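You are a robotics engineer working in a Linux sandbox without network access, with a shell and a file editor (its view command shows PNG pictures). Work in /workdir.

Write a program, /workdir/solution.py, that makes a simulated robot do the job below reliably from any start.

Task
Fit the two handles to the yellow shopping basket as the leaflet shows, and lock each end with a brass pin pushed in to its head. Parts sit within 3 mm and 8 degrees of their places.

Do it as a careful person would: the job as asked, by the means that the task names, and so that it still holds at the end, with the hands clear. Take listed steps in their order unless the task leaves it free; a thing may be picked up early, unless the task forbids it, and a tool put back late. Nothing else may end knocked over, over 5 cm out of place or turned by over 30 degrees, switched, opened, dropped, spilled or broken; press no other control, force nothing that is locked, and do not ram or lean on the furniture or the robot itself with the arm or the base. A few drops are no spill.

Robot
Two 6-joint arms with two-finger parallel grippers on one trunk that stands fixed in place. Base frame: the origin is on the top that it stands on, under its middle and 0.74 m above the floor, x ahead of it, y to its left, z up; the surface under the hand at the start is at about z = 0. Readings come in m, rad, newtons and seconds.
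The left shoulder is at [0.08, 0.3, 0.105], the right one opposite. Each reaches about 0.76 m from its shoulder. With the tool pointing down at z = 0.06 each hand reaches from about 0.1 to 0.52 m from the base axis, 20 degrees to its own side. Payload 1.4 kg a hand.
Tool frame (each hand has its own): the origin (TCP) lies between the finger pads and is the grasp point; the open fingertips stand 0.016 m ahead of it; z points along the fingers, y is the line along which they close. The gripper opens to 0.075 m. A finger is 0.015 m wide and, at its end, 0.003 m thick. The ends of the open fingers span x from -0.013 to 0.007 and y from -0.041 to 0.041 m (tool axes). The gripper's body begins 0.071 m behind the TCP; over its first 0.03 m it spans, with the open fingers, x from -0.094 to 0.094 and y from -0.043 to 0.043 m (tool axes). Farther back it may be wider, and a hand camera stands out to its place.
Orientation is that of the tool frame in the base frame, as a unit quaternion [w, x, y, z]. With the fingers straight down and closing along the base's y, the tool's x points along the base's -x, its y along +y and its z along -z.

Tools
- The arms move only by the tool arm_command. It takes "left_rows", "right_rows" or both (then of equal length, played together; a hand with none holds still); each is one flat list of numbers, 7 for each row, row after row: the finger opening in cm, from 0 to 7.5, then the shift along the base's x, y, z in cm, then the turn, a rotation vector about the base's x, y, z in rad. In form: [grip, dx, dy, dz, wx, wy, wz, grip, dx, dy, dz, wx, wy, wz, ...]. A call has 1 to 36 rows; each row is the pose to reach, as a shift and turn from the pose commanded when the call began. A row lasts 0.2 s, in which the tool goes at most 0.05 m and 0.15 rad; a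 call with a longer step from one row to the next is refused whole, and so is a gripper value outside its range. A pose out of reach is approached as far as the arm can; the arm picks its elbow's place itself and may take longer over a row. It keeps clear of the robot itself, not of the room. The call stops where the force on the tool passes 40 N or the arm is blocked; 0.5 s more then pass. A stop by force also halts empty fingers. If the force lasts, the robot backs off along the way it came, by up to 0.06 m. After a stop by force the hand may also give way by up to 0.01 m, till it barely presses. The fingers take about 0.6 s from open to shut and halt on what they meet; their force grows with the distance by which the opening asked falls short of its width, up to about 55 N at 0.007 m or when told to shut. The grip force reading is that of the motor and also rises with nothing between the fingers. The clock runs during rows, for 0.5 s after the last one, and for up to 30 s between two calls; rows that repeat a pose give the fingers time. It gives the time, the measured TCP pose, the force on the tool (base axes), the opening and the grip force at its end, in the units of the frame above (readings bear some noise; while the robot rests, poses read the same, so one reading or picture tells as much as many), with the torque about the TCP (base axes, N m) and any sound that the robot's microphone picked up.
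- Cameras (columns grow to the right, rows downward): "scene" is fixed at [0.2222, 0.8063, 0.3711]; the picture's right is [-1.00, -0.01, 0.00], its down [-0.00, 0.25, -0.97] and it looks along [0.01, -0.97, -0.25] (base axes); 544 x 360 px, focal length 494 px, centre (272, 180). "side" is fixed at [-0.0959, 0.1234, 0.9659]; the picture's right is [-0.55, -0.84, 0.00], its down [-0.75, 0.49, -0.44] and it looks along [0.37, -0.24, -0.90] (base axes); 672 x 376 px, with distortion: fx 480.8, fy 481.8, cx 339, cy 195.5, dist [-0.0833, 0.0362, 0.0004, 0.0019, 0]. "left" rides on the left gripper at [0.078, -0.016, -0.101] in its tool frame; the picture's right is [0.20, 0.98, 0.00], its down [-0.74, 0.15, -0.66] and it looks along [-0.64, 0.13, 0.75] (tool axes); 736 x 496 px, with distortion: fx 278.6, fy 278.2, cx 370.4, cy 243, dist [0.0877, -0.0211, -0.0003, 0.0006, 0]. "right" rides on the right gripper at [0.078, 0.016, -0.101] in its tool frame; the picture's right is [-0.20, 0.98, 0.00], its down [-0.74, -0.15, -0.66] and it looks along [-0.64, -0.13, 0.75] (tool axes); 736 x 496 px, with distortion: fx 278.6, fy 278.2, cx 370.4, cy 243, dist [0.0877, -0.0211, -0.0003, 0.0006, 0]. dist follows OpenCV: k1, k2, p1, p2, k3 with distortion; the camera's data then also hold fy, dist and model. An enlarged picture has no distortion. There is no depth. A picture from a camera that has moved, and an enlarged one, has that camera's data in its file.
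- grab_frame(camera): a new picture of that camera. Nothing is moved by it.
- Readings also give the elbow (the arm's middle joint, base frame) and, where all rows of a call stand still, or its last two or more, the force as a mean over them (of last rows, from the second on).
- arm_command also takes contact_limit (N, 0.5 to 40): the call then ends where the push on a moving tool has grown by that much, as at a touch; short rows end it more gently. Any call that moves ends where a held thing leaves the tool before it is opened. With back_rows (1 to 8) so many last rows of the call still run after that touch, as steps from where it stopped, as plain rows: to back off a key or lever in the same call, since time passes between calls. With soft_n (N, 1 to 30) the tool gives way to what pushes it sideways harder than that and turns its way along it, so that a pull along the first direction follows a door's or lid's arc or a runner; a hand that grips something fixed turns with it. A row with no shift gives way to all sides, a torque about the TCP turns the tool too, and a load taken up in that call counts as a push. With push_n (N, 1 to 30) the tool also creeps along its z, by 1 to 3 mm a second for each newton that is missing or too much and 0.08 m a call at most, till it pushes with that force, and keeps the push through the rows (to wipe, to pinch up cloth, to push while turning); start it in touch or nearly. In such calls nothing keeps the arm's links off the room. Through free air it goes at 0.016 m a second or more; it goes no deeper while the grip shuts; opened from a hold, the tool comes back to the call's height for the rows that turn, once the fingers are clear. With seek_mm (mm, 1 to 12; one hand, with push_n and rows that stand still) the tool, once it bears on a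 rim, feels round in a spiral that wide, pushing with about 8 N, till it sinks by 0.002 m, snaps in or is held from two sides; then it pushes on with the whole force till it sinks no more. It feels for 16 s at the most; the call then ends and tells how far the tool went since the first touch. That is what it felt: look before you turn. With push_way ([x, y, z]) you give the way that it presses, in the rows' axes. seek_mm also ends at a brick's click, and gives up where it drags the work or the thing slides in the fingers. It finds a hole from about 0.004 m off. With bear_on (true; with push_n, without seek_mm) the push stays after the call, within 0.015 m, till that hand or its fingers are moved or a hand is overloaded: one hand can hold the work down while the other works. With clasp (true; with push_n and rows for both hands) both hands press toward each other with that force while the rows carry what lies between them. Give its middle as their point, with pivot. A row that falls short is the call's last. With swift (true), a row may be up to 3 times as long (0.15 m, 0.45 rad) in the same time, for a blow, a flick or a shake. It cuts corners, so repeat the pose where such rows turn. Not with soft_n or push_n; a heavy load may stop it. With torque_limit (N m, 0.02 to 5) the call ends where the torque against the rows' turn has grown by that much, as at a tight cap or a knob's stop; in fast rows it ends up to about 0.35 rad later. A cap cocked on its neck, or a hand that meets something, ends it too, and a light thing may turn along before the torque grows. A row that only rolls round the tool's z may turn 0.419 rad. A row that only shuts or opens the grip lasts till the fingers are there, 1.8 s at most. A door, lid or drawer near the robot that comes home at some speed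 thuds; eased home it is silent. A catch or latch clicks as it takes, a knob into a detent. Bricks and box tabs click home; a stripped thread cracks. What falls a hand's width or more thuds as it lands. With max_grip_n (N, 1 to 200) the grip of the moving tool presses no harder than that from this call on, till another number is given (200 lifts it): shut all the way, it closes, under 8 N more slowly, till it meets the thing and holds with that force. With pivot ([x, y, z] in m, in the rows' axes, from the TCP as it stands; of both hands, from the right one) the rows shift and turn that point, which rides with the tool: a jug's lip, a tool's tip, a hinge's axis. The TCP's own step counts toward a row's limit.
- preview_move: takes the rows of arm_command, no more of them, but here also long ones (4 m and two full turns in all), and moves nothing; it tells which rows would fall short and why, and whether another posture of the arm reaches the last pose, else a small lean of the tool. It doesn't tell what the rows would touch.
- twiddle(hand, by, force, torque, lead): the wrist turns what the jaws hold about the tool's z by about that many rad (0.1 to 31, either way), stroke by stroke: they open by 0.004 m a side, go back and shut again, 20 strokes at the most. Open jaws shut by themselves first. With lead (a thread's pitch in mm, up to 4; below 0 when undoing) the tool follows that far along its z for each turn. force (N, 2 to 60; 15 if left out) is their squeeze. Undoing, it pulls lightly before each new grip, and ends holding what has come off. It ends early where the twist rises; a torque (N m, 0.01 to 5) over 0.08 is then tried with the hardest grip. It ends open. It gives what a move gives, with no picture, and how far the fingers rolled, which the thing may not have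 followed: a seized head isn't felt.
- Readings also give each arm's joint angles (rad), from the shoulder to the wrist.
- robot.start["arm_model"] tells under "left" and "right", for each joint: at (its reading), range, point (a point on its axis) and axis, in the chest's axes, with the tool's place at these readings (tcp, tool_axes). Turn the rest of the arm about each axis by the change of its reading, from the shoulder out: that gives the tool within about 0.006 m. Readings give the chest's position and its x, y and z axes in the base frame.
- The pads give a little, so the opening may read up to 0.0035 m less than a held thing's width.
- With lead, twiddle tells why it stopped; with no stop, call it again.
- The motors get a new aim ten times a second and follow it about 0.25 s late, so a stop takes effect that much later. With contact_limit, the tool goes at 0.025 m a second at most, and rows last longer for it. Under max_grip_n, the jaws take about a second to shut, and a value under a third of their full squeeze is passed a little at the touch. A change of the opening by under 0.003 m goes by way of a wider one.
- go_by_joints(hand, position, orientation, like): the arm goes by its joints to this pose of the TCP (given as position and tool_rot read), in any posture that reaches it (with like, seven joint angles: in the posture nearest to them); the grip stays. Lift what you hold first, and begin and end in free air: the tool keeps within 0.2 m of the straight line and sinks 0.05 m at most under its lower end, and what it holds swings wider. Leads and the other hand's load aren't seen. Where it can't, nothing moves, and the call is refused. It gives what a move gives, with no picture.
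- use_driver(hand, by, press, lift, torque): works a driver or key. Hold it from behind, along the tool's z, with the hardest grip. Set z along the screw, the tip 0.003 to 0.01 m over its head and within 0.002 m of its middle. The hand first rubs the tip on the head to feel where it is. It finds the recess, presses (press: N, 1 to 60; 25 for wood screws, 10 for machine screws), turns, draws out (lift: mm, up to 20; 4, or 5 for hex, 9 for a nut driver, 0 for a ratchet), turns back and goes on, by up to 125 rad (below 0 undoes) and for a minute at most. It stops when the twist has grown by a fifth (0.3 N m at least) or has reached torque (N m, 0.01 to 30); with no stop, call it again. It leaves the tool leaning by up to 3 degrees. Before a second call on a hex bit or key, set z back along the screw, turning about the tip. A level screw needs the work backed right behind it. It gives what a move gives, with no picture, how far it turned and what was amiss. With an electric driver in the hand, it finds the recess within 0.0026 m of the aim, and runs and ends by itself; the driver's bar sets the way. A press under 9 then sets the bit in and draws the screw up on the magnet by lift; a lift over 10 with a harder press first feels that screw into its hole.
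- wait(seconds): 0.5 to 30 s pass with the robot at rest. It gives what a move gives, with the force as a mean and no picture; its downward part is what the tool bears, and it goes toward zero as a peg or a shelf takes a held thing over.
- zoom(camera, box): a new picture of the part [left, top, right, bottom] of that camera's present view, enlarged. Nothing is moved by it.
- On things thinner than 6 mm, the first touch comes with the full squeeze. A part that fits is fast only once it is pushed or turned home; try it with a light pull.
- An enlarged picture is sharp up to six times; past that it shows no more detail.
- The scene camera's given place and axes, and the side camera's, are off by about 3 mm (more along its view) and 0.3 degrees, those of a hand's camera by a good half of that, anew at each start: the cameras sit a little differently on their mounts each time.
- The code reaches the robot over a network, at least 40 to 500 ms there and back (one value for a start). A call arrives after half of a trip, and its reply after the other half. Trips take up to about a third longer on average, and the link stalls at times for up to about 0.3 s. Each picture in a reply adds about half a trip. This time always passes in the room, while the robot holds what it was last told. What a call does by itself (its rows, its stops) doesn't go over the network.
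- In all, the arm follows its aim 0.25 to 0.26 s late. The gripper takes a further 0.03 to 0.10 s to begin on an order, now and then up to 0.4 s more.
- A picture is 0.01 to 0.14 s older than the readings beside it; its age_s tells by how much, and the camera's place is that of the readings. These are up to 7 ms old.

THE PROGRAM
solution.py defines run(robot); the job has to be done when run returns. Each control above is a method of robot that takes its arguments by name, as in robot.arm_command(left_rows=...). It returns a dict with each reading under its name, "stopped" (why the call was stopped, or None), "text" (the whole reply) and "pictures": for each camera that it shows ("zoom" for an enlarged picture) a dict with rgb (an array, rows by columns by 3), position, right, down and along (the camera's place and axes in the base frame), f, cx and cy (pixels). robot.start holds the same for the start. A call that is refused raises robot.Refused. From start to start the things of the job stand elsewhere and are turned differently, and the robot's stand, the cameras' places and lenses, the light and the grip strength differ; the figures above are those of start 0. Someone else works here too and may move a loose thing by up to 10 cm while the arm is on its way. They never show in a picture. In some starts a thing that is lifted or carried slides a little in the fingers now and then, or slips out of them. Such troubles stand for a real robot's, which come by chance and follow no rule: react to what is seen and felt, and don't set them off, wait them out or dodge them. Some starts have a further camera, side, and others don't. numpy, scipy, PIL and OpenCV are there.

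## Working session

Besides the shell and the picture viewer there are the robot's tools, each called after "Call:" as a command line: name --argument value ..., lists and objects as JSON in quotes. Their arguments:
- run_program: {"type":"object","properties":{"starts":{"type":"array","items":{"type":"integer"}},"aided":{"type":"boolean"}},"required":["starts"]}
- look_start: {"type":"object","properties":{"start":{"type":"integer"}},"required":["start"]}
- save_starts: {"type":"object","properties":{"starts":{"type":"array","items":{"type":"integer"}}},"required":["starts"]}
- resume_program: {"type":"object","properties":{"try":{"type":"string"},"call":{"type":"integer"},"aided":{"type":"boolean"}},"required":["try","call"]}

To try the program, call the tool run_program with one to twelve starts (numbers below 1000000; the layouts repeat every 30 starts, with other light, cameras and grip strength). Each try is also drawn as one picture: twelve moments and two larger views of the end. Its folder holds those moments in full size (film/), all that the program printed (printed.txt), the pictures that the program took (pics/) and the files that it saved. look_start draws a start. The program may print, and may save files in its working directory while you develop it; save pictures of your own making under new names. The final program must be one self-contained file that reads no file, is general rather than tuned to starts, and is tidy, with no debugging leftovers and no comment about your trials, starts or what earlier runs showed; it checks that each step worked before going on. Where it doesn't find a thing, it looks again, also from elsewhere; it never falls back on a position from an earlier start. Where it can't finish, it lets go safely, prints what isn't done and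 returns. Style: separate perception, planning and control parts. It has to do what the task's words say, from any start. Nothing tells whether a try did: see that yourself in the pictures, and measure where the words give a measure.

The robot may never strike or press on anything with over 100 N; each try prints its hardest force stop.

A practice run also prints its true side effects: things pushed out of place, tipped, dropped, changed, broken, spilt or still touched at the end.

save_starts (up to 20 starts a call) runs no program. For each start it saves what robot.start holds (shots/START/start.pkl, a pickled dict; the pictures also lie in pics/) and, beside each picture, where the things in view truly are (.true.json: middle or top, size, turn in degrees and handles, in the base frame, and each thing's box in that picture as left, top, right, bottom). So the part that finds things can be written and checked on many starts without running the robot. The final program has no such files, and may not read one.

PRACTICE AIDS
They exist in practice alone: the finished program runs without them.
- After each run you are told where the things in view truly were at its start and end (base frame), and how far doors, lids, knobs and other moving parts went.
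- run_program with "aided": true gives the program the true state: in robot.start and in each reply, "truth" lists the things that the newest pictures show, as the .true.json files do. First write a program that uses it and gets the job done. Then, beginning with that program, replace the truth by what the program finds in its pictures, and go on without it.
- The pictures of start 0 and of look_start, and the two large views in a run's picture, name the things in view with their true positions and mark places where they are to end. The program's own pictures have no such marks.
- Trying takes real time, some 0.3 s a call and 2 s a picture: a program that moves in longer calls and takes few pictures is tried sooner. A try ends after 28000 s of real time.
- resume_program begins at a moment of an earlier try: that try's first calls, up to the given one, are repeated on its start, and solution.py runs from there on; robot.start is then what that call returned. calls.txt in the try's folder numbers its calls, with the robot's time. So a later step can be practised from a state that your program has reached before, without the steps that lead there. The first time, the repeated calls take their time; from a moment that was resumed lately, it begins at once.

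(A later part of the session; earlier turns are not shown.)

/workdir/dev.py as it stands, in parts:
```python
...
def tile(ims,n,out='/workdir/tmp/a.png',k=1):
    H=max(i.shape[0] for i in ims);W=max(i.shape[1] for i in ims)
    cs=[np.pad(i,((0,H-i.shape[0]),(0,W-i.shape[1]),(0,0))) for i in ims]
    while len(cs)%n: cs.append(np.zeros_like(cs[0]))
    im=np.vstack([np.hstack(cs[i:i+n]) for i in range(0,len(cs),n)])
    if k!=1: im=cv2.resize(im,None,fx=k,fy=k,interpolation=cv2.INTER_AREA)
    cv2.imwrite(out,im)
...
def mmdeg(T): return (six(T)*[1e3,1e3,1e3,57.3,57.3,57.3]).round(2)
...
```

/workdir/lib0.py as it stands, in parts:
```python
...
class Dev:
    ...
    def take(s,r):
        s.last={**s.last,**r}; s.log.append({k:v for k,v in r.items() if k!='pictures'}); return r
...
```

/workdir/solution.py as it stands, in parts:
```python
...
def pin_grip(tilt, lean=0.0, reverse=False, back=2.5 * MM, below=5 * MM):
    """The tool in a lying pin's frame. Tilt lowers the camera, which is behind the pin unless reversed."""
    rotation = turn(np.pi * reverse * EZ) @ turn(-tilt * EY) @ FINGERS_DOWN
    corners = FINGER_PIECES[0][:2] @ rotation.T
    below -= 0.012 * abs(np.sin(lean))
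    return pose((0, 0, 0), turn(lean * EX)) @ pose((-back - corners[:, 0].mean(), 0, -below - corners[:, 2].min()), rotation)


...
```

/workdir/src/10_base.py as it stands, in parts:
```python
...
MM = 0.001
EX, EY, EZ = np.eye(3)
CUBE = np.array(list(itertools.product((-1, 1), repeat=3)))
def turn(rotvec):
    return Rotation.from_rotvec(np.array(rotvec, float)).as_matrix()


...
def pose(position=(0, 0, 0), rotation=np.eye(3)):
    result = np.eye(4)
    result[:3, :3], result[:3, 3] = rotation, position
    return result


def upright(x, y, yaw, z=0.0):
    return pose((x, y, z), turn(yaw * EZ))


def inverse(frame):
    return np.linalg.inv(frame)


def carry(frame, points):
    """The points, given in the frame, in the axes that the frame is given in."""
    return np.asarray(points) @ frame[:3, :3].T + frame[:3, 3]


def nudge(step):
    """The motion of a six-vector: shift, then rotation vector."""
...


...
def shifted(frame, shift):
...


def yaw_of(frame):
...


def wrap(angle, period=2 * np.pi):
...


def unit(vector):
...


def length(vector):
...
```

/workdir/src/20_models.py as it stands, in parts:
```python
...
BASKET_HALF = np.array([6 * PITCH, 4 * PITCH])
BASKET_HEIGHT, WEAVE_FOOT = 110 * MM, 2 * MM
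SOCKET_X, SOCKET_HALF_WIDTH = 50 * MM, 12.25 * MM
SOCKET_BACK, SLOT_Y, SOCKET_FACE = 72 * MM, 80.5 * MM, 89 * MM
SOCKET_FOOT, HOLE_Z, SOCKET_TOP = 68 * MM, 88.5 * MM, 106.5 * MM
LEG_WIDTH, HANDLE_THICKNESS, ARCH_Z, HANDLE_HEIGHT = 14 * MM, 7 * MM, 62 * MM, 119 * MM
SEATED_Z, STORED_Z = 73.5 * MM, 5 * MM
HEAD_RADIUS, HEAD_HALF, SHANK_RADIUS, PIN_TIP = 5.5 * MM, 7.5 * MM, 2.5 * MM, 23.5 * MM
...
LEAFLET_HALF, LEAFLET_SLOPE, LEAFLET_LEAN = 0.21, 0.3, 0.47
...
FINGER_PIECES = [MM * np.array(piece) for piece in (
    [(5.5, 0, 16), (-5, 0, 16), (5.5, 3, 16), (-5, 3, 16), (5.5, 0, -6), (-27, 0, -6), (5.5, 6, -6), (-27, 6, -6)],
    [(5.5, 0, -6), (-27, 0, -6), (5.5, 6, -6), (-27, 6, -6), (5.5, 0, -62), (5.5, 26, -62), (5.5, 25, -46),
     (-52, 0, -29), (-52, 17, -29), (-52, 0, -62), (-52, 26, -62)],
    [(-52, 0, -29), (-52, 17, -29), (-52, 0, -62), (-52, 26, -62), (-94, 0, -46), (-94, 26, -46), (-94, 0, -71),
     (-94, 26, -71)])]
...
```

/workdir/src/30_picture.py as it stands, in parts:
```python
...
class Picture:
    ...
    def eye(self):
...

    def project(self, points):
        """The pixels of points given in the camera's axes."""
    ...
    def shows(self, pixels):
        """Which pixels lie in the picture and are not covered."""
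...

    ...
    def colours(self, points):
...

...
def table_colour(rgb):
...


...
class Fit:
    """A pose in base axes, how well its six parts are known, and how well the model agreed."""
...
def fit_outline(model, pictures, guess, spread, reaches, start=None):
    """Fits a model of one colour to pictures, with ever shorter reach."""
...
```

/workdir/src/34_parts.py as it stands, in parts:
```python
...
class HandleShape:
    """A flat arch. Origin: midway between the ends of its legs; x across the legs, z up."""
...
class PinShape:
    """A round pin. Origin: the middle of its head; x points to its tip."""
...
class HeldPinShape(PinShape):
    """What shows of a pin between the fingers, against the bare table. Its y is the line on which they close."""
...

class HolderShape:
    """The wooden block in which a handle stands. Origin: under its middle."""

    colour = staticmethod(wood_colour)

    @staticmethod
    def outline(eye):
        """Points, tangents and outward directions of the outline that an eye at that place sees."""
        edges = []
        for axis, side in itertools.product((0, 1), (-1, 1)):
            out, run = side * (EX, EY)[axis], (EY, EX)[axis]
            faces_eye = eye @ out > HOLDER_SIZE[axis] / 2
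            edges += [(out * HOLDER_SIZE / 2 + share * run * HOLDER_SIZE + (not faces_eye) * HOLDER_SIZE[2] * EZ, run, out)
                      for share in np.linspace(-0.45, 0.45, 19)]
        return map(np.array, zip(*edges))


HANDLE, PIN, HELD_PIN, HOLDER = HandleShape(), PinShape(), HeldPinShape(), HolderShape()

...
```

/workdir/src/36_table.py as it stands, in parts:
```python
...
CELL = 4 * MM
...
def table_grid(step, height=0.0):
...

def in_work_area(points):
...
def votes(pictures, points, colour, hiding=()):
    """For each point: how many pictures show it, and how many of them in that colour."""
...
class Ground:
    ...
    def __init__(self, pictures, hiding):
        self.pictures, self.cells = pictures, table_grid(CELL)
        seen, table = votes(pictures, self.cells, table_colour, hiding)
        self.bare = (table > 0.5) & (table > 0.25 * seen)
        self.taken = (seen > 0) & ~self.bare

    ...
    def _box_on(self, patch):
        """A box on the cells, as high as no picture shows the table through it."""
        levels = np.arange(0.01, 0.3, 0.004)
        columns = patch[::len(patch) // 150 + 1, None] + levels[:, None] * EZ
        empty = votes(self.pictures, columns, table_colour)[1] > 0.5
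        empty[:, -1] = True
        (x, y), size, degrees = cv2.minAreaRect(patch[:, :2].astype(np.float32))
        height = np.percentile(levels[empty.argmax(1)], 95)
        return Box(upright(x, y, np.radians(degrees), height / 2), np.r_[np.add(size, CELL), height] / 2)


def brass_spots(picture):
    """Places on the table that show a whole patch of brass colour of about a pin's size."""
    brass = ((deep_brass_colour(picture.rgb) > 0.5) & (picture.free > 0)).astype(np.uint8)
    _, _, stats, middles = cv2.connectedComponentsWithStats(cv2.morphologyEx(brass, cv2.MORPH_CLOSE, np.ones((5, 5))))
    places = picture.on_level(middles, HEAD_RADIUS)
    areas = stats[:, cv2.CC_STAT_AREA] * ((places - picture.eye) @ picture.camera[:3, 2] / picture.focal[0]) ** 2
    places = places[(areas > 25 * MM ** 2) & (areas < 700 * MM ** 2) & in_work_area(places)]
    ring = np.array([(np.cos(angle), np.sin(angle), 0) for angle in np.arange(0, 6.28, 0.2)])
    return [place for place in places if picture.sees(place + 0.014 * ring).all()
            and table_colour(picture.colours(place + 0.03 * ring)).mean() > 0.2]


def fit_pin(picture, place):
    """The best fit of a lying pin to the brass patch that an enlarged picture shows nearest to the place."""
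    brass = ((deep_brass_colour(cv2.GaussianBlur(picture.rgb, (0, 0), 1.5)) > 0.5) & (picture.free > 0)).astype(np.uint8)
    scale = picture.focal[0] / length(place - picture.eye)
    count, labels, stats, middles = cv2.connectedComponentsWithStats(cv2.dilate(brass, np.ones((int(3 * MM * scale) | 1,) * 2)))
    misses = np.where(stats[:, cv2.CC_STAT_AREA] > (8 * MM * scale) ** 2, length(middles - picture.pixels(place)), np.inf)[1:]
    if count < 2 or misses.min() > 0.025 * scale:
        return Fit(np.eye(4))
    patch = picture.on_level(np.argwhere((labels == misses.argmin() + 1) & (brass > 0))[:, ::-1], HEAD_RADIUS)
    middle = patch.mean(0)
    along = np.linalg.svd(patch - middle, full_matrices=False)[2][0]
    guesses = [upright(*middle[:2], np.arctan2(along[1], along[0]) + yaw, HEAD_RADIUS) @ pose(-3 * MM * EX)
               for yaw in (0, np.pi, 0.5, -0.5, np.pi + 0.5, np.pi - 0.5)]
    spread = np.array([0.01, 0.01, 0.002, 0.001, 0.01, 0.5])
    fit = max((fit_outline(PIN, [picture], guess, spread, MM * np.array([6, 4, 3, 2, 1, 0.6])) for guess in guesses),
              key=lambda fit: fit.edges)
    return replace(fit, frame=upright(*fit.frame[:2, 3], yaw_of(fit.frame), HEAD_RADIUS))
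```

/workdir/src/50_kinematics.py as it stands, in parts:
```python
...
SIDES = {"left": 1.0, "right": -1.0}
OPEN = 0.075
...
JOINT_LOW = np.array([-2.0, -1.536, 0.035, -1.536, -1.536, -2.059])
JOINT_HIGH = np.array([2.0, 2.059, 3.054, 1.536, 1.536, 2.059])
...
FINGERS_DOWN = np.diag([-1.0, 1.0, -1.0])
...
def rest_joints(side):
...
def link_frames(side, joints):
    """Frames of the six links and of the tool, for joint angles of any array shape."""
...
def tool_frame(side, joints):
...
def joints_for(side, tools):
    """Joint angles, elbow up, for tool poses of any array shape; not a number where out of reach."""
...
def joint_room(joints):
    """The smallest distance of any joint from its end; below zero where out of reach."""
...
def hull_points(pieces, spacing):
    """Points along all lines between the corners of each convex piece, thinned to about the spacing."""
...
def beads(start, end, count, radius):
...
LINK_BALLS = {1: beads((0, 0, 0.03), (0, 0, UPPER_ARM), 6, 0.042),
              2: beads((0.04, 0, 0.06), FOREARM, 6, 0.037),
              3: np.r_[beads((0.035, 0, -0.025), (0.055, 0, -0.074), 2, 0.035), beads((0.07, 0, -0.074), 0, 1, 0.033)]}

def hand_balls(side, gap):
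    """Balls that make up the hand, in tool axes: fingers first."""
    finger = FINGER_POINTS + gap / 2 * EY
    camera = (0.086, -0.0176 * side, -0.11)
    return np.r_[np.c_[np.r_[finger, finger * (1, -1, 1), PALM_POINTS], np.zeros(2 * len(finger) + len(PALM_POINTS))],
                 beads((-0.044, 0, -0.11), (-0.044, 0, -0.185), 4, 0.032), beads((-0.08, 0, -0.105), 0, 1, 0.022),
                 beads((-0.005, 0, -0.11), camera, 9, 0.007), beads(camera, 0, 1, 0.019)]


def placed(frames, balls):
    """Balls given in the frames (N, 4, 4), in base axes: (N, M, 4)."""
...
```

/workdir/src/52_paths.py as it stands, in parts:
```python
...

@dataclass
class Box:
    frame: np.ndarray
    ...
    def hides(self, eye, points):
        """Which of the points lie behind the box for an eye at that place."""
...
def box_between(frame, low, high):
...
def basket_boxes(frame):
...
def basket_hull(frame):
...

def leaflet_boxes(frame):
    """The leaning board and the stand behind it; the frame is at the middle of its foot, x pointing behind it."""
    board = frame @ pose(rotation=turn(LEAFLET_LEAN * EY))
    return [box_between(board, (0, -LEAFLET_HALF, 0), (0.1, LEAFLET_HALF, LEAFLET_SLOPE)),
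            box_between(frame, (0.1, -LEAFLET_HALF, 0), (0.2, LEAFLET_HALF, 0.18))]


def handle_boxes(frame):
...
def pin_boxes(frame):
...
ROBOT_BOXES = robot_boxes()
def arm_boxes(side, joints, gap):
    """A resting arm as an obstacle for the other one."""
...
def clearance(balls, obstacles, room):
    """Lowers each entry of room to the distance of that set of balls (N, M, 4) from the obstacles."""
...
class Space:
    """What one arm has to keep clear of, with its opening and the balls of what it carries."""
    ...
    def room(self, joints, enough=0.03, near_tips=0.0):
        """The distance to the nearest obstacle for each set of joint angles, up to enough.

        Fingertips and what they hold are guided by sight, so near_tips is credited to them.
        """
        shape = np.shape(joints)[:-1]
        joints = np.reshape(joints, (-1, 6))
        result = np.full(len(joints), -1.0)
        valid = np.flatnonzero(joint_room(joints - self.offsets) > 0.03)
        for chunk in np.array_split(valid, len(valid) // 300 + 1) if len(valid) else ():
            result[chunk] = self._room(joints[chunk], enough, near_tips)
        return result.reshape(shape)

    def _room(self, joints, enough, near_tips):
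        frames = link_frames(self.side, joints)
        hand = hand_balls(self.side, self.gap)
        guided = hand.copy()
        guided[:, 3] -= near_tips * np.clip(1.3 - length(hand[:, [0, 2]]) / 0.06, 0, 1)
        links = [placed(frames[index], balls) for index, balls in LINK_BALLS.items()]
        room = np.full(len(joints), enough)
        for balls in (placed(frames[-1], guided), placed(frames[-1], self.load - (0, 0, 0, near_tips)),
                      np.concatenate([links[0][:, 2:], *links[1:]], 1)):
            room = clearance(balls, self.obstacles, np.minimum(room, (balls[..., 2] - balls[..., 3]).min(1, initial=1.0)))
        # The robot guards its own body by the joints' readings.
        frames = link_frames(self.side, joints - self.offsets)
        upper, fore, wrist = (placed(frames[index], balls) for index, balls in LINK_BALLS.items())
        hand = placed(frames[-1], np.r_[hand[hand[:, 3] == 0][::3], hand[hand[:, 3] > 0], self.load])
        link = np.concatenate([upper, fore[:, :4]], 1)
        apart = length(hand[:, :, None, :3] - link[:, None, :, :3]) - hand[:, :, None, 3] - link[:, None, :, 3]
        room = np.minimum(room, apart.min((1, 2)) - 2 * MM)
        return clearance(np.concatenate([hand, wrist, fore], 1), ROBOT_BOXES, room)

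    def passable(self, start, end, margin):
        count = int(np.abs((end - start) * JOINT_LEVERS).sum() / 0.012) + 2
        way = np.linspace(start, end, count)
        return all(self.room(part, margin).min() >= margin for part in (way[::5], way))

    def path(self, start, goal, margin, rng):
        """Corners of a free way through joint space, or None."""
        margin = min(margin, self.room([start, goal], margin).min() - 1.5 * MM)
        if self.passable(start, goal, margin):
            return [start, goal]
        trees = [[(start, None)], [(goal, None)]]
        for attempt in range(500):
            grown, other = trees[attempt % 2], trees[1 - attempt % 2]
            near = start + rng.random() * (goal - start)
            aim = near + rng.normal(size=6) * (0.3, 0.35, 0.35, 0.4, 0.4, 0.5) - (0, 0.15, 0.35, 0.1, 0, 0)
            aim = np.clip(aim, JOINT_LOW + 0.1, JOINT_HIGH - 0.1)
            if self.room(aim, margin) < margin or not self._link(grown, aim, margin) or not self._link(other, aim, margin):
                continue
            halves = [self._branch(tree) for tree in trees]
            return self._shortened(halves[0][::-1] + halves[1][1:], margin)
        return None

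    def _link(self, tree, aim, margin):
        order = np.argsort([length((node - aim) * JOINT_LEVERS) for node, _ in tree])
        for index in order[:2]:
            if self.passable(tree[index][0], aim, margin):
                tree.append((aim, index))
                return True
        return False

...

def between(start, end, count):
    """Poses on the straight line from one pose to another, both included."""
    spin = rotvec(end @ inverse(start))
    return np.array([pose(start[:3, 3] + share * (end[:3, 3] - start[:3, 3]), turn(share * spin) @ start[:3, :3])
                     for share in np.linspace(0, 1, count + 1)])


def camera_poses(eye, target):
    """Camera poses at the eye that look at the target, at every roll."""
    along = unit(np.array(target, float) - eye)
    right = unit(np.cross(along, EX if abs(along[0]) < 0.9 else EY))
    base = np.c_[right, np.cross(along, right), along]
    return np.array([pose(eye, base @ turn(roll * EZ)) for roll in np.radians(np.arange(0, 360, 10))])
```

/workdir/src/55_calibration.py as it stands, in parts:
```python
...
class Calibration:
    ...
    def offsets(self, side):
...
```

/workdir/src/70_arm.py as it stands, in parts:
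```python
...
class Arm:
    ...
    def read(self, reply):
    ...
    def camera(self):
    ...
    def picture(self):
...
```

View /workdir/tmp/a.png

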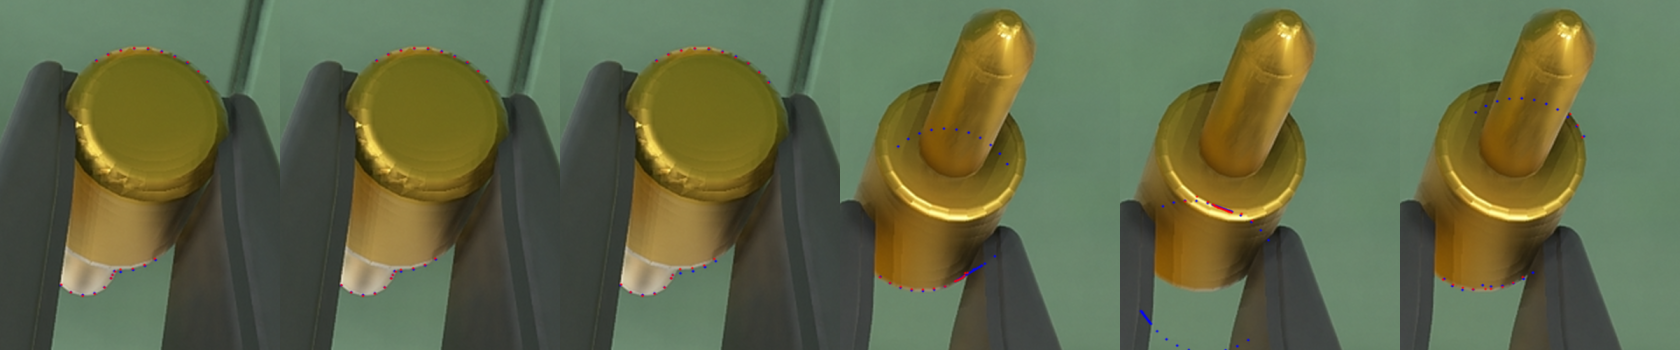

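```bash
cd /workdir && python3 - <<'E'
p='src/52_paths.py'; s=open(p).read()
a=s.index('    def _room(self, joints, enough, near_tips):'); b=s.index('    def _link(self, tree, aim, margin):')
s=s[:a]+'''    def _room(self, joints, enough, near_tips):
        frames = link_frames(self.side, joints)
        hand = hand_balls(self.side, self.gap)
        guided = np.r_[np.clip(1.3 - length(hand[:, [0, 2]]) / 0.06, 0, 1), np.ones(len(self.load))]
        balls = placed(frames[-1], np.r_[hand, self.load])
        room = np.minimum(enough, (balls[..., 2] - balls[..., 3] + 0.03 * guided * (near_tips > 0)).min(1))
        balls[..., 3] -= near_tips * guided
        upper, fore, wrist = (placed(frames[index], balls) for index, balls in LINK_BALLS.items())
        links = np.concatenate([upper[:, 2:], fore, wrist], 1)
        room = clearance(balls, self.obstacles, room)
        room = clearance(links, self.obstacles, np.minimum(room, (links[..., 2] - links[..., 3]).min(1)))
        # The robot guards its own body by the joints' readings.
        frames = link_frames(self.side, joints - self.offsets)
        upper, fore, wrist = (placed(frames[index], balls) for index, balls in LINK_BALLS.items())
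        hand = placed(frames[-1], np.r_[hand[hand[:, 3] == 0][::3], hand[hand[:, 3] > 0]])
        link = np.concatenate([upper, fore[:, :4]], 1)
        apart = length(hand[:, :, None, :3] - link[:, None, :, :3]) - hand[:, :, None, 3] - link[:, None, :, 3]
        room = np.minimum(room, apart.min((1, 2)) - 2 * MM)
        room = clearance(balls[:, len(guided) - len(self.load):], ROBOT_BOXES, room)
        return clearance(np.concatenate([hand, wrist, fore], 1), ROBOT_BOXES, room)

    def least_room(self, ways, room=None):
        """For each way, a row of tool poses with guided fingertips, the least room on it; no more than the room given."""
        joints = self.joints(ways)
        room = np.minimum(PLENTY if room is None else room, 0.12 * joint_room(joints - self.offsets).min(1) - 2 * MM)
        for column in joints.swapaxes(0, 1):
            open_ways = room > 0
            room[open_ways] = np.minimum(room[open_ways], self.room(column[open_ways], PLENTY, GUIDED))
        return room

    def path(self, start, goal, margin, rng):
        """Corners of a free way through joint space, or None. Near a cramped end the margin shrinks."""
        ends = np.array([start, goal])
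        end_rooms = self.room(ends, margin) - 1.5 * MM

        def free(joints):
            away = np.abs((joints[:, None] - ends) * JOINT_LEVERS).sum(-1)
            return (self.room(joints, margin) >= np.minimum(margin, (end_rooms + 0.05 * away).min(1))).all()

        def passable(first, second):
            way = np.linspace(first, second, int(np.abs((second - first) * JOINT_LEVERS).sum() / 0.012) + 2)
            return free(way[2::5]) and free(way)

        if passable(start, goal):
            return [start, goal]
        trees = [[(start, None)], [(goal, None)]]
        for attempt in range(600):
            grown, other = trees[attempt % 2], trees[1 - attempt % 2]
            near = start + np.clip(rng.uniform(-0.3, 1.3), 0, 1) * (goal - start)
            aim = near + rng.uniform(0.2, 1) * (rng.normal(size=6) * (0.3, 0.35, 0.35, 0.4, 0.4, 0.5) - (0, 0.2, 0.35, 0.1, 0, 0))
            aim = np.clip(aim, JOINT_LOW + 0.1, JOINT_HIGH - 0.1)
            if free(aim[None]) and link_to(grown, aim, passable) and link_to(other, aim, passable):
                return shortened(branch(trees[0])[::-1] + branch(trees[1])[1:], passable)
        return None


def link_to(tree, aim, passable):
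    for index in np.argsort([length((node - aim) * JOINT_LEVERS) for node, _ in tree])[:2]:
        if passable(tree[index][0], aim):
            tree.append((aim, index))
            return True
    return False


def branch(tree):
    """The nodes from the newest one back to the root."""
    index, nodes = len(tree) - 1, []
    while index is not None:
        node, index = tree[index]
        nodes.append(node)
    return nodes


def shortened(corners, passable):
    for index in range(len(corners) - 2, 0, -1):
        before, corner, after = corners[index - 1:index + 2]
        closer = (before + after) / 4 + corner / 2
        if passable(before, after):
            del corners[index]
        elif passable(before, closer) and passable(closer, after):
            corners[index] = closer
    return corners
'''+s[s.index('\n\ndef between(start'):]
s=s.replace('''@dataclass
class Box:''','''PLENTY, GUIDED = 22 * MM, 7 * MM
JOINT_LEVERS = np.array([0.35, 0.35, 0.3, 0.22, 0.16, 0.11])


@dataclass
class Box:''')
s=s.replace('''        result = np.full(len(joints), -1.0)
        valid = np.flatnonzero(joint_room(joints - self.offsets) > 0.03)''','''        result = np.full(len(joints), -1.0)
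        valid = np.flatnonzero(joint_room(joints - self.offsets) > 0)''')
s=s.replace('''def leaflet_boxes(frame):''','''def wall_box(y):
    return box_between(np.eye(4), (-0.3, y - 0.3, 0), (0.9, y, 0.8))


def leaflet_boxes(frame):''')
s=s[:s.index('\n\ndef camera_poses')]
open(p,'w').write(s)
p='src/50_kinematics.py'; s=open(p).read()
s=s.replace('''def hand_balls(side, gap):''','''def hand_balls(side, gap):''')
open(p,'w').write(s)
p='src/36_table.py'; s=open(p).read()
s=s.replace('''        self.pictures, self.cells = pictures, table_grid(CELL)
        seen, table = votes(pictures, self.cells, table_colour, hiding)
        self.bare = (table > 0.5) & (table > 0.25 * seen)''','''        self.pictures, self.cells = pictures, table_grid(CELL, 6 * MM)
        seen, table = votes(pictures, self.cells, table_colour, hiding)
        self.bare = (table > 0.5) & (table > 0.5 * seen)''')
s=s.replace('''        levels = np.arange(0.01, 0.3, 0.004)
        columns = patch[::len(patch) // 150 + 1, None] + levels[:, None] * EZ''','''        levels = np.arange(0.024, 0.3, 0.004)
        columns = patch[::len(patch) // 150 + 1, None] * (1, 1, 0) + levels[:, None] * EZ''')
s=s.replace("np.r_[np.add(size, CELL), height] / 2)","np.r_[np.add(size, 3 * CELL), height] / 2)")
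s=s.replace("table_colour(picture.colours(place + 0.03 * ring)).mean() > 0.2]","table_colour(picture.colours(place + 0.024 * ring)).mean() > 0.3]")
s=s.replace('''    fit = max((fit_outline(PIN, [picture], guess, spread, MM * np.array([6, 4, 3, 2, 1, 0.6])) for guess in guesses),
              key=lambda fit: fit.edges)
    return replace(fit, frame=upright(*fit.frame[:2, 3], yaw_of(fit.frame), HEAD_RADIUS))''','''    fits = [fit_outline(PIN, [picture], guess, spread, MM * np.array([6, 4, 3, 2, 1, 0.6])) for guess in guesses]
    return max(fits, key=lambda fit: fit.edges)


def is_pin(fit):
    return fit.likeness > 0.55 and fit.edges >= 45


def lying(pin):
    return upright(*pin[:2, 3], yaw_of(pin), HEAD_RADIUS)''')
open(p,'w').write(s)
p='src/34_parts.py'; s=open(p).read()
s=s.replace('''class HolderShape:''','''class HeadShape(PinShape):
    """What shows of a pin that sits in its socket."""

    def outline(self, eye):
        parts = super().outline(eye)
        return [part[parts[0][:, 0] < HEAD_HALF - 0.2 * MM] for part in parts]


class HolderShape:''').replace("HANDLE, PIN, HELD_PIN, HOLDER = HandleShape(), PinShape(), HeldPinShape(), HolderShape()","HANDLE, PIN, HELD_PIN, HEAD, HOLDER = HandleShape(), PinShape(), HeldPinShape(), HeadShape(), HolderShape()")
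s+='''

def fit_head(picture, home):
    """The head of a pin that is in, or partly in, the hole."""
    spread = np.array([8 * MM, MM, MM, 0.001, 0.05, 0.05])
    fits = [fit_outline(HEAD, [picture], home, spread, MM * np.array([4, 3, 2, 1, 0.6]), home @ pose(-out * MM * EX)) for out in (0, 4, 8, 12)]
    return max(fits, key=lambda fit: fit.edges)


def fit_handle(pictures, guess, spread=(6 * MM, 6 * MM, 6 * MM, 0.06, 0.1, 0.06)):
    """A handle's pose, from a guess that may be off by about a leg's width."""
    starts = [guess] + [guess @ nudge([x, 0, z, 0, 0, 0]) for x, z in MM * np.array([(9, 0), (-9, 0), (0, 9), (0, -9)])]
    best = Fit(guess)
    for start in starts:
        fit = fit_outline(HANDLE, pictures, guess, np.array(spread), MM * np.array([9, 6, 4, 2.5, 1.5, 1]), start)
        best = max(best, fit, key=lambda fit: fit.likeness)
        if best.likeness > 0.7:
            break
    return best
'''
open(p,'w').write(s)
E
cat > src/56_views.py <<'E'


# =============================================================================
# Planning: where to look from
# =============================================================================

def survey_postures(side, mount, rng):
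    """Postures from which the hand's camera looks down at the table."""
    joints = rng.uniform((-1.7, -1.0, 0.9, 0.0, -0.9, -1.9), (0.7, 0.5, 2.4, 1.42, 0.9, 1.9), (30000, 6)) * (side, 1, 1, 1, 1, 1)
    tools = tool_frame(side, joints)
    cameras = tools @ mount
    ahead = cameras[:, :3, :3] @ unit(np.array([0, -0.35, 1]))
    aim = cameras[:, :3, 3] + ahead * (cameras[:, 2, 3:] - 0.05) / np.maximum(-ahead[:, 2:], 1e-3)
    joints = joints[in_work_area(aim) & (tools[:, 2, 3] > 0.15) & (cameras[:, 2, 3] > 0.17)][:2500]
    return joints[Space(side, [], OPEN).room(joints) > 0.025]


def aimed_postures(side, mount, eyes, target, rng):
    """Postures with the camera at one of the eyes and the target somewhere in its picture, above the fingers."""
    along = unit(target - eyes)
    right = unit(np.cross(along, rng.normal(size=eyes.shape)))
    aside = Rotation.from_rotvec(rng.uniform((-0.5, -0.5, 0), (-0.1, 0.5, 0), eyes.shape)).as_matrix()
    cameras = np.tile(np.eye(4), (len(eyes), 1, 1))
    cameras[:, :3, :3], cameras[:, :3, 3] = np.stack([right, np.cross(along, right), along], -1) @ aside, eyes
    joints = joints_for(side, cameras @ inverse(mount))
    return joints[joint_room(joints) > 0.12]


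class Viewpoints:
    """Postures of one arm, from which to choose a place for its camera."""

    def __init__(self, side, mount, lens, joints):
        self.joints, self.cameras, self.lens = joints, tool_frame(side, joints) @ mount, lens
        self.eyes = self.cameras[:, :3, 3]

    def sees(self, points, hiding):
        """For each posture and point: whether it shows in the picture, clear of the fingers and the boxes."""
        parts = []
        for cameras in np.array_split(self.cameras, len(self.cameras) * len(points) // 200000 + 1):
            eyes = cameras[:, None, :3, 3]
            seen = self.lens.shows(self.lens.project((points - eyes) @ cameras[:, :3, :3]))
            rows, columns = np.nonzero(seen)
            for box in hiding:
                seen[rows, columns] &= ~box.hides(eyes[rows, 0], points[columns])
            parts.append(seen)
        return np.concatenate(parts)

    def sees_basket(self, basket, hiding):
        """For each posture, the share of the basket that shows."""
        return self.sees(carry(basket_hull(basket).frame, 0.7 * CUBE * basket_hull(basket).half), hiding).mean(1)

    def travel(self, joints):
        return length((self.joints - joints) * JOINT_LEVERS)

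    def ranked(self, scores, space, start, margin=0.022):
        """Indices of the free postures that score above zero, best first; near ones are preferred."""
        order = np.argsort(-scores / (1 + 0.5 * self.travel(start)))[:400]
        order = order[scores[order] > 0]
        return order[space.room(self.joints[order], margin) >= margin]
E
cat > src/58_scene.py <<'E'


# =============================================================================
# Planning: the scene
# =============================================================================

def seat(basket, side):
    """Where a handle stands in the sockets on one side of the basket."""
    return basket @ pose((0, side * SLOT_Y, SEATED_Z))


def hole(basket, side, end):
    """The frame of a pin that is home in a socket."""
    return basket @ upright(end * SOCKET_X, side * (SOCKET_FACE + HEAD_HALF), -side * np.pi / 2, HOLE_Z)


SOCKETS = list(itertools.product((-1, 1), (-1, 1)))
# Before the first look: the most room that the things on the table may take.
UNSEEN = [box_between(np.eye(4), (0.07, -0.5, 0), (0.6, 0.5, 0.125)), wall_box(-0.47),
          box_between(pose((0.39, 0, 0), turn(LEAFLET_LEAN * EY)), (0, -0.8, 0), (0.2, 0.8, LEAFLET_SLOPE))]


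def besides(things, one):
    return [thing for thing in things if thing is not one]


@dataclass
class Scene:
    """Where things are. Handles and pins are the loose ones; fitted and pinned name the sides and sockets that hold one."""
    basket: np.ndarray = None
    handles: list = field(default_factory=list)
    pins: list = field(default_factory=list)
    holders: list = field(default_factory=list)
    others: list = field(default_factory=lambda: list(UNSEEN))
    fitted: list = field(default_factory=list)
    pinned: list = field(default_factory=list)

    def without(self, thing):
        return replace(self, basket=None if thing is self.basket else self.basket,
                       handles=besides(self.handles, thing), pins=besides(self.pins, thing))

    def on_basket(self):
        boxes = [box for side in self.fitted for box in handle_boxes(seat(self.basket, side))]
        return boxes + [box for socket in self.pinned for box in pin_boxes(hole(self.basket, *socket))]

    def obstacles(self):
        boxes = [*self.others, *map(holder_box, self.holders)]
        boxes += [box for handle in self.handles for box in handle_boxes(handle)]
        boxes += [box for pin in self.pins for box in pin_boxes(pin)]
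        return boxes if self.basket is None else boxes + basket_boxes(self.basket) + self.on_basket()

    def distance(self, points):
        """How far the points are from the nearest thing."""
        return np.min([box.distance(points) for box in [*self.obstacles(), *ROBOT_BOXES, basket_hull(self.basket)]], 0)
E
cat > src/60_grips.py <<'E'


# =============================================================================
# Planning: grips
# =============================================================================

def raised(frames, *heights):
    """Each frame at each of the heights above itself: (N, heights, 4, 4)."""
    return np.array([pose(height * EZ) for height in heights]) @ frames[:, None]


def drawn_back(frames, *distances, axis=EZ):
    """Each frame drawn back along its own axis by each of the distances: (N, distances, 4, 4)."""
    return frames[:, None] @ np.array([pose(-distance * axis) for distance in distances])


@dataclass(eq=False)
class Grip:
    """The tool in a thing's frame, with open and with shut fingers. A less sure grip has a penalty, counted as lost room."""
    open: np.ndarray
    shut: np.ndarray
    opening: float
    width: float
    penalty: float = 0.0


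def fingertips_at(point, rotation):
    """The tool with that turn whose fingertips' lower corner is at the point's height, and their middle over it."""
    corners = FINGER_PIECES[0][:2] @ rotation.T
    return pose(point - np.r_[corners[:, :2].mean(0), corners[:, 2].min()], rotation)


def head_grip(tilt, lean=0, reverse=False, skew=0):
    """Across a lying pin's head; angles in degrees. Tilt lowers the camera, which is behind the pin unless reversed."""
    tilt, lean, skew = np.radians([tilt, lean, skew])
    point = np.array([-2.5 * MM, 0, 0.012 * abs(np.sin(lean)) - HEAD_RADIUS])
    tool = pose(rotation=turn(lean * EX)) @ fingertips_at(point, turn(np.pi * reverse * EZ) @ turn(-tilt * EY) @ FINGERS_DOWN)
    return Grip(upright(0, 0, skew) @ tool, tool, 0.022 + 0.012 * abs(skew), 2 * HEAD_RADIUS, 0.02 * abs(lean) + 0.012 * abs(skew))


def end_grip(tilt, side):
    """From a lying pin's tip to the back of its head."""
    point = np.array([(PIN_TIP - HEAD_HALF) / 2, 0, -HEAD_RADIUS])
    tool = fingertips_at(point, turn(side * np.pi / 2 * EZ) @ turn(-np.radians(tilt) * EY) @ FINGERS_DOWN)
    return Grip(tool, tool, 0.042, PIN_TIP + HEAD_HALF, 7 * MM)


def arch_grip(angle, tilt, reverse):
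    """On a handle's arch at an angle from its top, with the tool tilted from there; in degrees."""
    frame = pose(ARCH_Z * EZ, turn(np.radians(angle) * EY)) @ pose((SOCKET_X - MM) * EZ, turn(np.radians(tilt) * EY))
    tool = frame @ pose(rotation=turn(np.pi * reverse * EZ) @ FINGERS_DOWN) @ pose((3 * MM, 0, -4 * MM))
    return Grip(tool, tool, 0.032, HANDLE_THICKNESS, (abs(angle) + abs(tilt)) * 0.04 * MM)


def rim_grip(wall, along, tilt, reverse):
    """On one of the basket's four walls, at a distance from its middle, with the tool tilted along it."""
    frame = upright(0, 0, wall * np.pi / 2) @ pose((along, BASKET_HALF[1 - wall % 2], BASKET_HEIGHT - 0.012), turn(np.radians(tilt) * EY))
    tool = frame @ pose(rotation=turn(np.pi * reverse * EZ) @ FINGERS_DOWN) @ pose(6 * MM * EX)
    return Grip(tool, tool, 0.03, 3.5 * MM, 3 * MM * (wall % 2) + 0.1 * abs(along) + abs(tilt) * 0.04 * MM)


BOTH = (False, True)
# A pin goes into its hole from one of these grips only: with them the hand's camera sees both tip and hole.
LOCKING_GRIPS = [replace(grip, penalty=grip.penalty + abs(tilt - 30) * 0.3 * MM) for tilt in (30, 25)
                 for grip in (head_grip(tilt, lean, False, skew) for lean in (0, -10, 10) for skew in (0, -20, 20))]
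PIN_GRIPS = [head_grip(*choice) for choice in itertools.product((-20, 0, 15, 30), (0, -12, 12), BOTH, (0, -20, 20))]
PIN_GRIPS += [end_grip(tilt, side) for tilt in (-20, 0, 15, 30) for side in (-1, 1)]
HANDLE_GRIPS = [arch_grip(*choice) for choice in itertools.product((-40, -25, 0, 25, 40), (-15, 0, 15), BOTH)]
BASKET_GRIPS = [rim_grip(*choice) for choice in itertools.product(range(4), (0, -0.015, 0.015), (0, -25, 25), BOTH)]

# Balls that fill each thing when it is carried; a basket hangs a little from its rim.
PIN_BALLS = np.r_[beads(-3 * MM * EX, 3 * MM * EX, 2, HEAD_RADIUS), beads(0.012 * EX, 0.021 * EX, 2, SHANK_RADIUS)]
HANDLE_BALLS = np.array([(*carry(box.frame, share * box.half[0] * EX), 6 * MM)
                         for box in handle_boxes(np.eye(4)) for share in (-0.8, -0.4, 0, 0.4, 0.8)])


def basket_balls(scene):
    boxes = basket_boxes(np.eye(4)) + replace(scene, basket=np.eye(4)).on_basket()
    points = hull_points([box.corners() for box in boxes], 0.02)
    return np.c_[points - 0.012 * EZ * (points[:, 2:] < 0.03), np.full(len(points), 2 * MM)]


def load_of(balls, tool):
    """The balls in the axes of a tool that is given in their frame."""
    return np.c_[carry(inverse(tool), balls[:, :3]), balls[:, 3]]
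E
cat > src/62_plans.py <<'E'


# =============================================================================
# Planning: which hand takes what, how, and where to
# =============================================================================

ENOUGH = 7 * MM
ABOVE_PIN, LOOK_HEIGHT = 0.06, 0.028
HANDLE_BACK, HANDLE_LIFT = 0.05, 0.035
HANDLE_HOVER = SOCKET_TOP - SEATED_Z + 5 * MM
RIM_BACK, BASKET_LIFT = 0.045, 0.045
# How far a pin is out of its home: before the hole, over its mouth, and deep enough to stay.
PIN_STANDOFF, PIN_HOVER, PIN_RELEASE = 0.04, PIN_TIP - HEAD_HALF + 3 * MM, 2.5 * MM
LEANS = np.radians([15, 20, 25, 30, 35, 40])


@dataclass
class Plan:
    """A hand takes a thing with a grip and brings it to the goal."""
    score: float
    side: float = 0.0
    thing: np.ndarray = None
    grip: Grip = None
    goal: np.ndarray = None

    def __bool__(self):
        return bool(self.score > 0)


NO_PLAN = Plan(-1.0)


def best_of(plans):
    return max(plans, key=lambda plan: plan.score, default=NO_PLAN)


def scored(room, penalty=0.0):
    """Above zero where the room is enough."""
    return np.where(room >= ENOUGH, room - ENOUGH - penalty + 0.02, -1.0)


def leaned(home, leans):
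    return np.array([home @ pose(rotation=turn(lean * EX)) for lean in leans])


def pusher(tilt):
    """The tool, in a pin's frame, with its shut fingertips against the back of the head."""
    return pose((-HEAD_HALF, 0, -2.5 * MM), turn(-np.radians(tilt) * EY) @ FINGERS_DOWN) @ pose(-FINGER_PIECES[0][1])


class Planner:
    """Chooses hands, grips and places for a scene, for arms with these joint offsets. The idle arm rests."""

    def __init__(self, scene, offsets, rng):
        self.scene, self.offsets, self.rng = scene, offsets, rng

    def given(self, **changes):
        return Planner(replace(self.scene, **changes), self.offsets, self.rng)

    def without(self, thing):
        return Planner(self.scene.without(thing), self.offsets, self.rng)

    def space(self, side, gap, load=np.zeros((0, 4))):
        return Space(side, self.scene.obstacles() + arm_boxes(-side, rest_joints(-side), OPEN), gap, load, self.offsets[side])

    def side_for(self, face):
        """The arm on that side of the basket."""
        return float(np.sign(face * self.scene.basket[1, 1]))

    # ---- pins on the table

    def pick_rooms(self, side, pin, grips):
        rooms = np.zeros(len(grips))
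        for opening in {grip.opening for grip in grips}:
            rows = [index for index, grip in enumerate(grips) if grip.opening == opening]
            tools = pin @ np.array([grips[index].open for index in rows])
            rooms[rows] = self.without(pin).space(side, opening).least_room(raised(tools, 0, LOOK_HEIGHT, ABOVE_PIN))
        return rooms

    def can_pick(self, pin):
        return any((self.pick_rooms(side, pin, grips) >= ENOUGH).any() for grips in (PIN_GRIPS[::3], PIN_GRIPS) for side in (1, -1))

    def spots(self, side, grips, count=700):
        """Places where a pin may be laid for that hand to take with one of the grips, and the room there."""
        places = self.rng.uniform((0.06, -0.45, HEAD_RADIUS), (0.46, 0.3, HEAD_RADIUS), (8 * count, 3))
        places = places[(self.scene.distance(places) > 0.04) & in_work_area(places)][:count]
        spots = np.array([upright(x, y, self.rng.uniform(-np.pi, np.pi), z) for x, y, z in places])
        space = self.space(side, 0.034)
        rooms = np.max([space.least_room(raised(spots @ grip.shut, 0, ABOVE_PIN)) for grip in grips], 0)
        return spots[rooms > ENOUGH + 3 * MM], rooms[rooms > ENOUGH + 3 * MM] - 3 * MM

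    def lay(self, side, pin, grip, spots, rooms):
        """The best of the spots for a pin that is held with that grip."""
        room = self.space(side, grip.opening).least_room(raised(spots @ grip.shut, 0, ABOVE_PIN), rooms)
        scores = scored(room, grip.penalty + 0.01 * length(spots[:, :3, 3] - pin[:3, 3]))
        return Plan(scores.max(), side, pin, grip, spots[scores.argmax()]) if len(spots) else NO_PLAN

    def shift_pin(self, pin, spots, rooms):
        """The best way to bring a pin to one of the spots."""
        plans = []
        for side in SIDES.values():
            picks = self.pick_rooms(side, pin, PIN_GRIPS)
            scores = scored(picks, np.array([grip.penalty for grip in PIN_GRIPS]))
            for index in np.argsort(-scores)[:24]:
                if scores[index] > max(0, best_of(plans).score + MM):
                    plans.append(self.without(pin).lay(side, pin, PIN_GRIPS[index], spots, np.minimum(rooms, picks[index])))
        return best_of(plans)

    def clear_away(self, pin, basket):
        """Takes a pin out of the way of the basket's next place."""
        later = self.without(pin).given(basket=basket, others=self.scene.others + [basket_hull(self.scene.basket)])
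        spots, rooms = map(np.concatenate, zip(*(later.spots(side, [head_grip(0)], 250) for side in SIDES.values())))
        return self.shift_pin(pin, spots, rooms)

    # ---- pins into their holes

    def insertion(self, socket, tool):
        """The leaned home, and its room, for a pin with the tool at that pose in its frame."""
        face, end = socket
        homes = leaned(hole(self.scene.basket, *socket), -face * end * LEANS)
        ways = drawn_back(homes, PIN_RELEASE, PIN_HOVER, PIN_STANDOFF, axis=EX) @ tool
        rooms = self.space(self.side_for(face), 0.016).least_room(ways)
        return homes[rooms.argmax()], rooms.max()

    def push(self, socket):
        """The leaned home and the tool in its frame with which shut fingers press a pin home."""
        choices = [(*self.insertion(socket, pusher(tilt)), tilt) for tilt in (45, 38, 30)]
        home, room, tilt = max(choices, key=lambda choice: min(choice[1], 2 * ENOUGH))
        return Plan(float(scored(room)), self.side_for(socket[0]), grip=Grip(pusher(tilt), pusher(tilt), 0, 0), goal=home)

    def lock(self, socket):
        """Takes a pin as it lies and puts it into the socket."""
        side, plans = self.side_for(socket[0]), []
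        room = min(self.insertion(socket, LOCKING_GRIPS[0].shut)[1] + 6 * MM, PLENTY)
        for pin in self.scene.pins:
            scores = scored(np.minimum(self.pick_rooms(side, pin, LOCKING_GRIPS), room), np.array([grip.penalty for grip in LOCKING_GRIPS]))
            plans.append(Plan(scores.max(), side, pin, LOCKING_GRIPS[scores.argmax()], hole(self.scene.basket, *socket)))
        return best_of(plans)

    def stage(self, socket):
        """Lays a pin so that it can be taken to the socket, or else where the socket's hand can take it at all."""
        side = self.side_for(socket[0])
        pins = sorted(self.scene.pins, key=lambda pin: -side * pin[1, 3])
        for grips, count in ((LOCKING_GRIPS[:1], 700), (LOCKING_GRIPS[:1], 2500), ([head_grip(0)], 400)):
            for pin in pins:
                plan = self.shift_pin(pin, *self.without(pin).spots(side, grips, count))
                if plan:
                    return plan
        return NO_PLAN

    # ---- handles

    def fit_handle(self, faces):
        """Takes a handle to one of these sides of the basket."""
        plans = []
        tools = np.array([grip.shut for grip in HANDLE_GRIPS])
        penalties = np.array([grip.penalty for grip in HANDLE_GRIPS])
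        for handle, side in itertools.product(self.scene.handles, SIDES.values()):
            space = self.without(handle).space(side, HANDLE_GRIPS[0].opening)
            picks = space.least_room(np.concatenate([drawn_back(handle @ tools, 0, HANDLE_BACK), raised(handle @ tools, HANDLE_LIFT)], 1))
            for face, yaw in itertools.product(faces, (0, np.pi)):
                goal = seat(self.scene.basket, face) @ upright(0, 0, yaw)
                ways = np.concatenate([raised(goal @ tools, HANDLE_HOVER + 0.015, 0), drawn_back(goal @ tools, HANDLE_BACK)], 1)
                crossing = 8 * MM * (side != self.side_for(face)) + 0.02 * length(goal[:3, 3] - handle[:3, 3])
                scores = scored(space.least_room(ways, picks), penalties + crossing)
                plans.append(Plan(scores.max(), side, handle, HANDLE_GRIPS[scores.argmax()], goal))
        return best_of(plans)

    # ---- the basket

    def work_room(self):
        """The least room at any socket that has no pin yet, once both handles are in."""
        later = self.given(handles=[], pins=[], fitted=[-1, 1])
        room = PLENTY
        for socket in sorted(set(SOCKETS) - set(self.scene.pinned)):
            room = min(room, later.insertion(socket, LOCKING_GRIPS[0].shut)[1]) if room > 0 else room
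        return room

    def handles_fit(self):
        planner = self
        for _ in self.scene.handles:
            plan = planner.fit_handle(sorted({-1, 1} - set(planner.scene.fitted)))
            if not plan:
                return False
            planner = planner.without(plan.thing).given(fitted=planner.scene.fitted + [face_of(self.scene.basket, plan.goal)])
        return True

    def carry_basket(self, goal):
        """Lifts the basket by its rim and sets it down at the goal."""
        basket, plans = self.scene.basket, []
        tools, balls = np.array([grip.shut for grip in BASKET_GRIPS]), basket_balls(self.scene)
        way = basket_way(basket, goal)
        if min(self.without(basket).space(1, 0).load_room(placed(way, balls)), PLENTY) < ENOUGH:
            return NO_PLAN
        for side in SIDES.values():
            rooms = self.without(basket).space(side, 0.004).least_room(way[None, ::2] @ tools[:, None])
            for place in (basket, goal):
                walls = Space(side, self.given(basket=place).space(side, 0).obstacles, 0.03, offsets=self.offsets[side])
                rooms = walls.least_room(drawn_back(place @ tools, 0, RIM_BACK), rooms)
            scores = scored(rooms, np.array([grip.penalty for grip in BASKET_GRIPS]))
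            plans.append(Plan(scores.max(), side, basket, BASKET_GRIPS[scores.argmax()], goal))
        return best_of(plans)

    def blocking_pins(self, basket):
        """The pins that would lie under the basket there, and those that would lie too close to it to be taken."""
        later = self.given(basket=basket, handles=[], fitted=[-1, 1])
        gaps = [basket_hull(basket).distance(carry(pin, PIN_BALLS[:, :3])).min() for pin in self.scene.pins]
        under = [pin for pin, gap in zip(self.scene.pins, gaps) if gap < 0.015 and basket is not self.scene.basket]
        return under, [pin for pin, gap in zip(self.scene.pins, gaps) if gap < 0.08 and not among(pin, under) and not later.can_pick(pin)]

    def work_place(self):
        """Where the basket should stand, and the pins that have to make way first."""
        basket = self.scene.basket
        yaws = [yaw for yaw in np.radians([0, -8, 8, 180, 172, 188]) if abs(wrap(yaw - yaw_of(basket))) < 1.85]
        places = [upright(x, y, yaw) for x in np.arange(0.22, 0.325, 0.02) for y in np.arange(-0.075, 0.08, 0.025) for yaw in yaws]
        outline = np.array(list(itertools.product(np.linspace(-0.107, 0.107, 12), np.linspace(-0.072, 0.072, 8), [0.012])))
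        fixed = self.without(basket).given(pins=[]).scene.obstacles()
        places = [basket] + [place for place in places if min(box.distance(carry(place, outline)).min() for box in fixed) > 0.015]
        movable = [pin for pin in self.scene.pins if self.can_pick(pin)]

        def least_cost(place):
            covered = sum(basket_hull(place).distance(pin[:3, 3]) < 0.015 for pin in self.scene.pins)
            return 0.0 if place is basket else 0.6 + covered + 3 * length(place[:2, 3] - (0.26, 0)) + abs(wrap(yaw_of(place), np.pi))

        best = (np.inf, None, [])
        for place in sorted(places, key=least_cost):
            if least_cost(place) >= best[0]:
                break
            room = self.given(basket=place).work_room()
            if room < ENOUGH + MM:
                continue
            under, close = self.blocking_pins(place)
            trapped = sum(not among(pin, movable) for pin in close)
            cost = least_cost(place) + len(close) + 4 * trapped + max(0.0, 1 - (room - ENOUGH) / (6 * MM))
            if cost >= best[0] or not all(among(pin, movable) for pin in under):
                continue
            first = under + [pin for pin in close if among(pin, movable)]
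            cleared = self.given(pins=[pin for pin in self.scene.pins if not among(pin, first)])
            if (place is basket or cleared.carry_basket(place)) and cleared.given(basket=place).handles_fit():
                best = (cost, place, first)
        return best[1:]


def among(thing, things):
    return any(thing is other for other in things)


def face_of(basket, frame):
    return int(np.sign(carry(inverse(basket), frame[:3, 3])[1]))


def basket_way(start, goal):
    return between(shifted(start, BASKET_LIFT * EZ), shifted(goal, BASKET_LIFT * EZ), 12)
E
python3 - <<'E'
p='/workdir/src/52_paths.py'; s=open(p).read()
s=s.replace('''    def least_room(self, ways''','''    def load_room(self, balls):
        return clearance(balls, self.obstacles + ROBOT_BOXES, np.full(len(balls), PLENTY)).min()

    def least_room(self, ways''')
open(p,'w').write(s)
E
python3 -c "
from dev import *
B=upright(.26,0,0); sc=Scene(basket=B,others=[],fitted=[-1,1]); pl=Planner(sc,{1:np.zeros(6),-1:np.zeros(6)},np.random.default_rng(0))
import time;t=time.time()
for so in SOCKETS:
    for sg in(1,-1):
        homes=leaned(hole(B,*so),-sg*so[0]*so[1]*LEANS); ways=drawn_back(homes,PIN_RELEASE,PIN_HOVER,PIN_STANDOFF,axis=EX)@LOCKING_GRIPS[0].shut
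        print(so,sg,pl.space(pl.side_for(so[0]),.016).least_room(ways)*1000)
print(time.time()-t)
print(mmdeg(pin_grip(np.radians(30),below=5.5*MM)) if 'pin_grip' in globals() else '', mmdeg(LOCKING_GRIPS[0].shut))
"
```

```text
(-1, -1) 1 [ 0.4035  0.4035  2.8331  8.3085 10.774  10.793 ]
(-1, -1) -1 [-2.3136 -2.3136 -2.3136 -2.3136 -2.3136 -3.3298]
(-1, 1) 1 [  0.4035   0.4035   2.8331  -1.4788 -12.7466 -24.0344]
(-1, 1) -1 [-2.3136 -2.3136 -2.3136 -2.3136 -2.3136 -3.3298]
(1, -1) 1 [ 0.4035  0.4035  2.8331  8.3085 10.774  10.793 ]
(1, -1) -1 [-2.3136 -2.3136 -2.3136 -2.3136 -2.3136 -3.3298]
(1, 1) 1 [  0.4035   0.4035   2.8331  -1.4788 -12.7466 -24.0344]
(1, 1) -1 [-2.3136 -2.3136 -2.3136 -2.3136 -2.3136 -3.3298]
0.1205899715423584
 [-10.28   0.    11.11   0.   150.01   0.  ]
```

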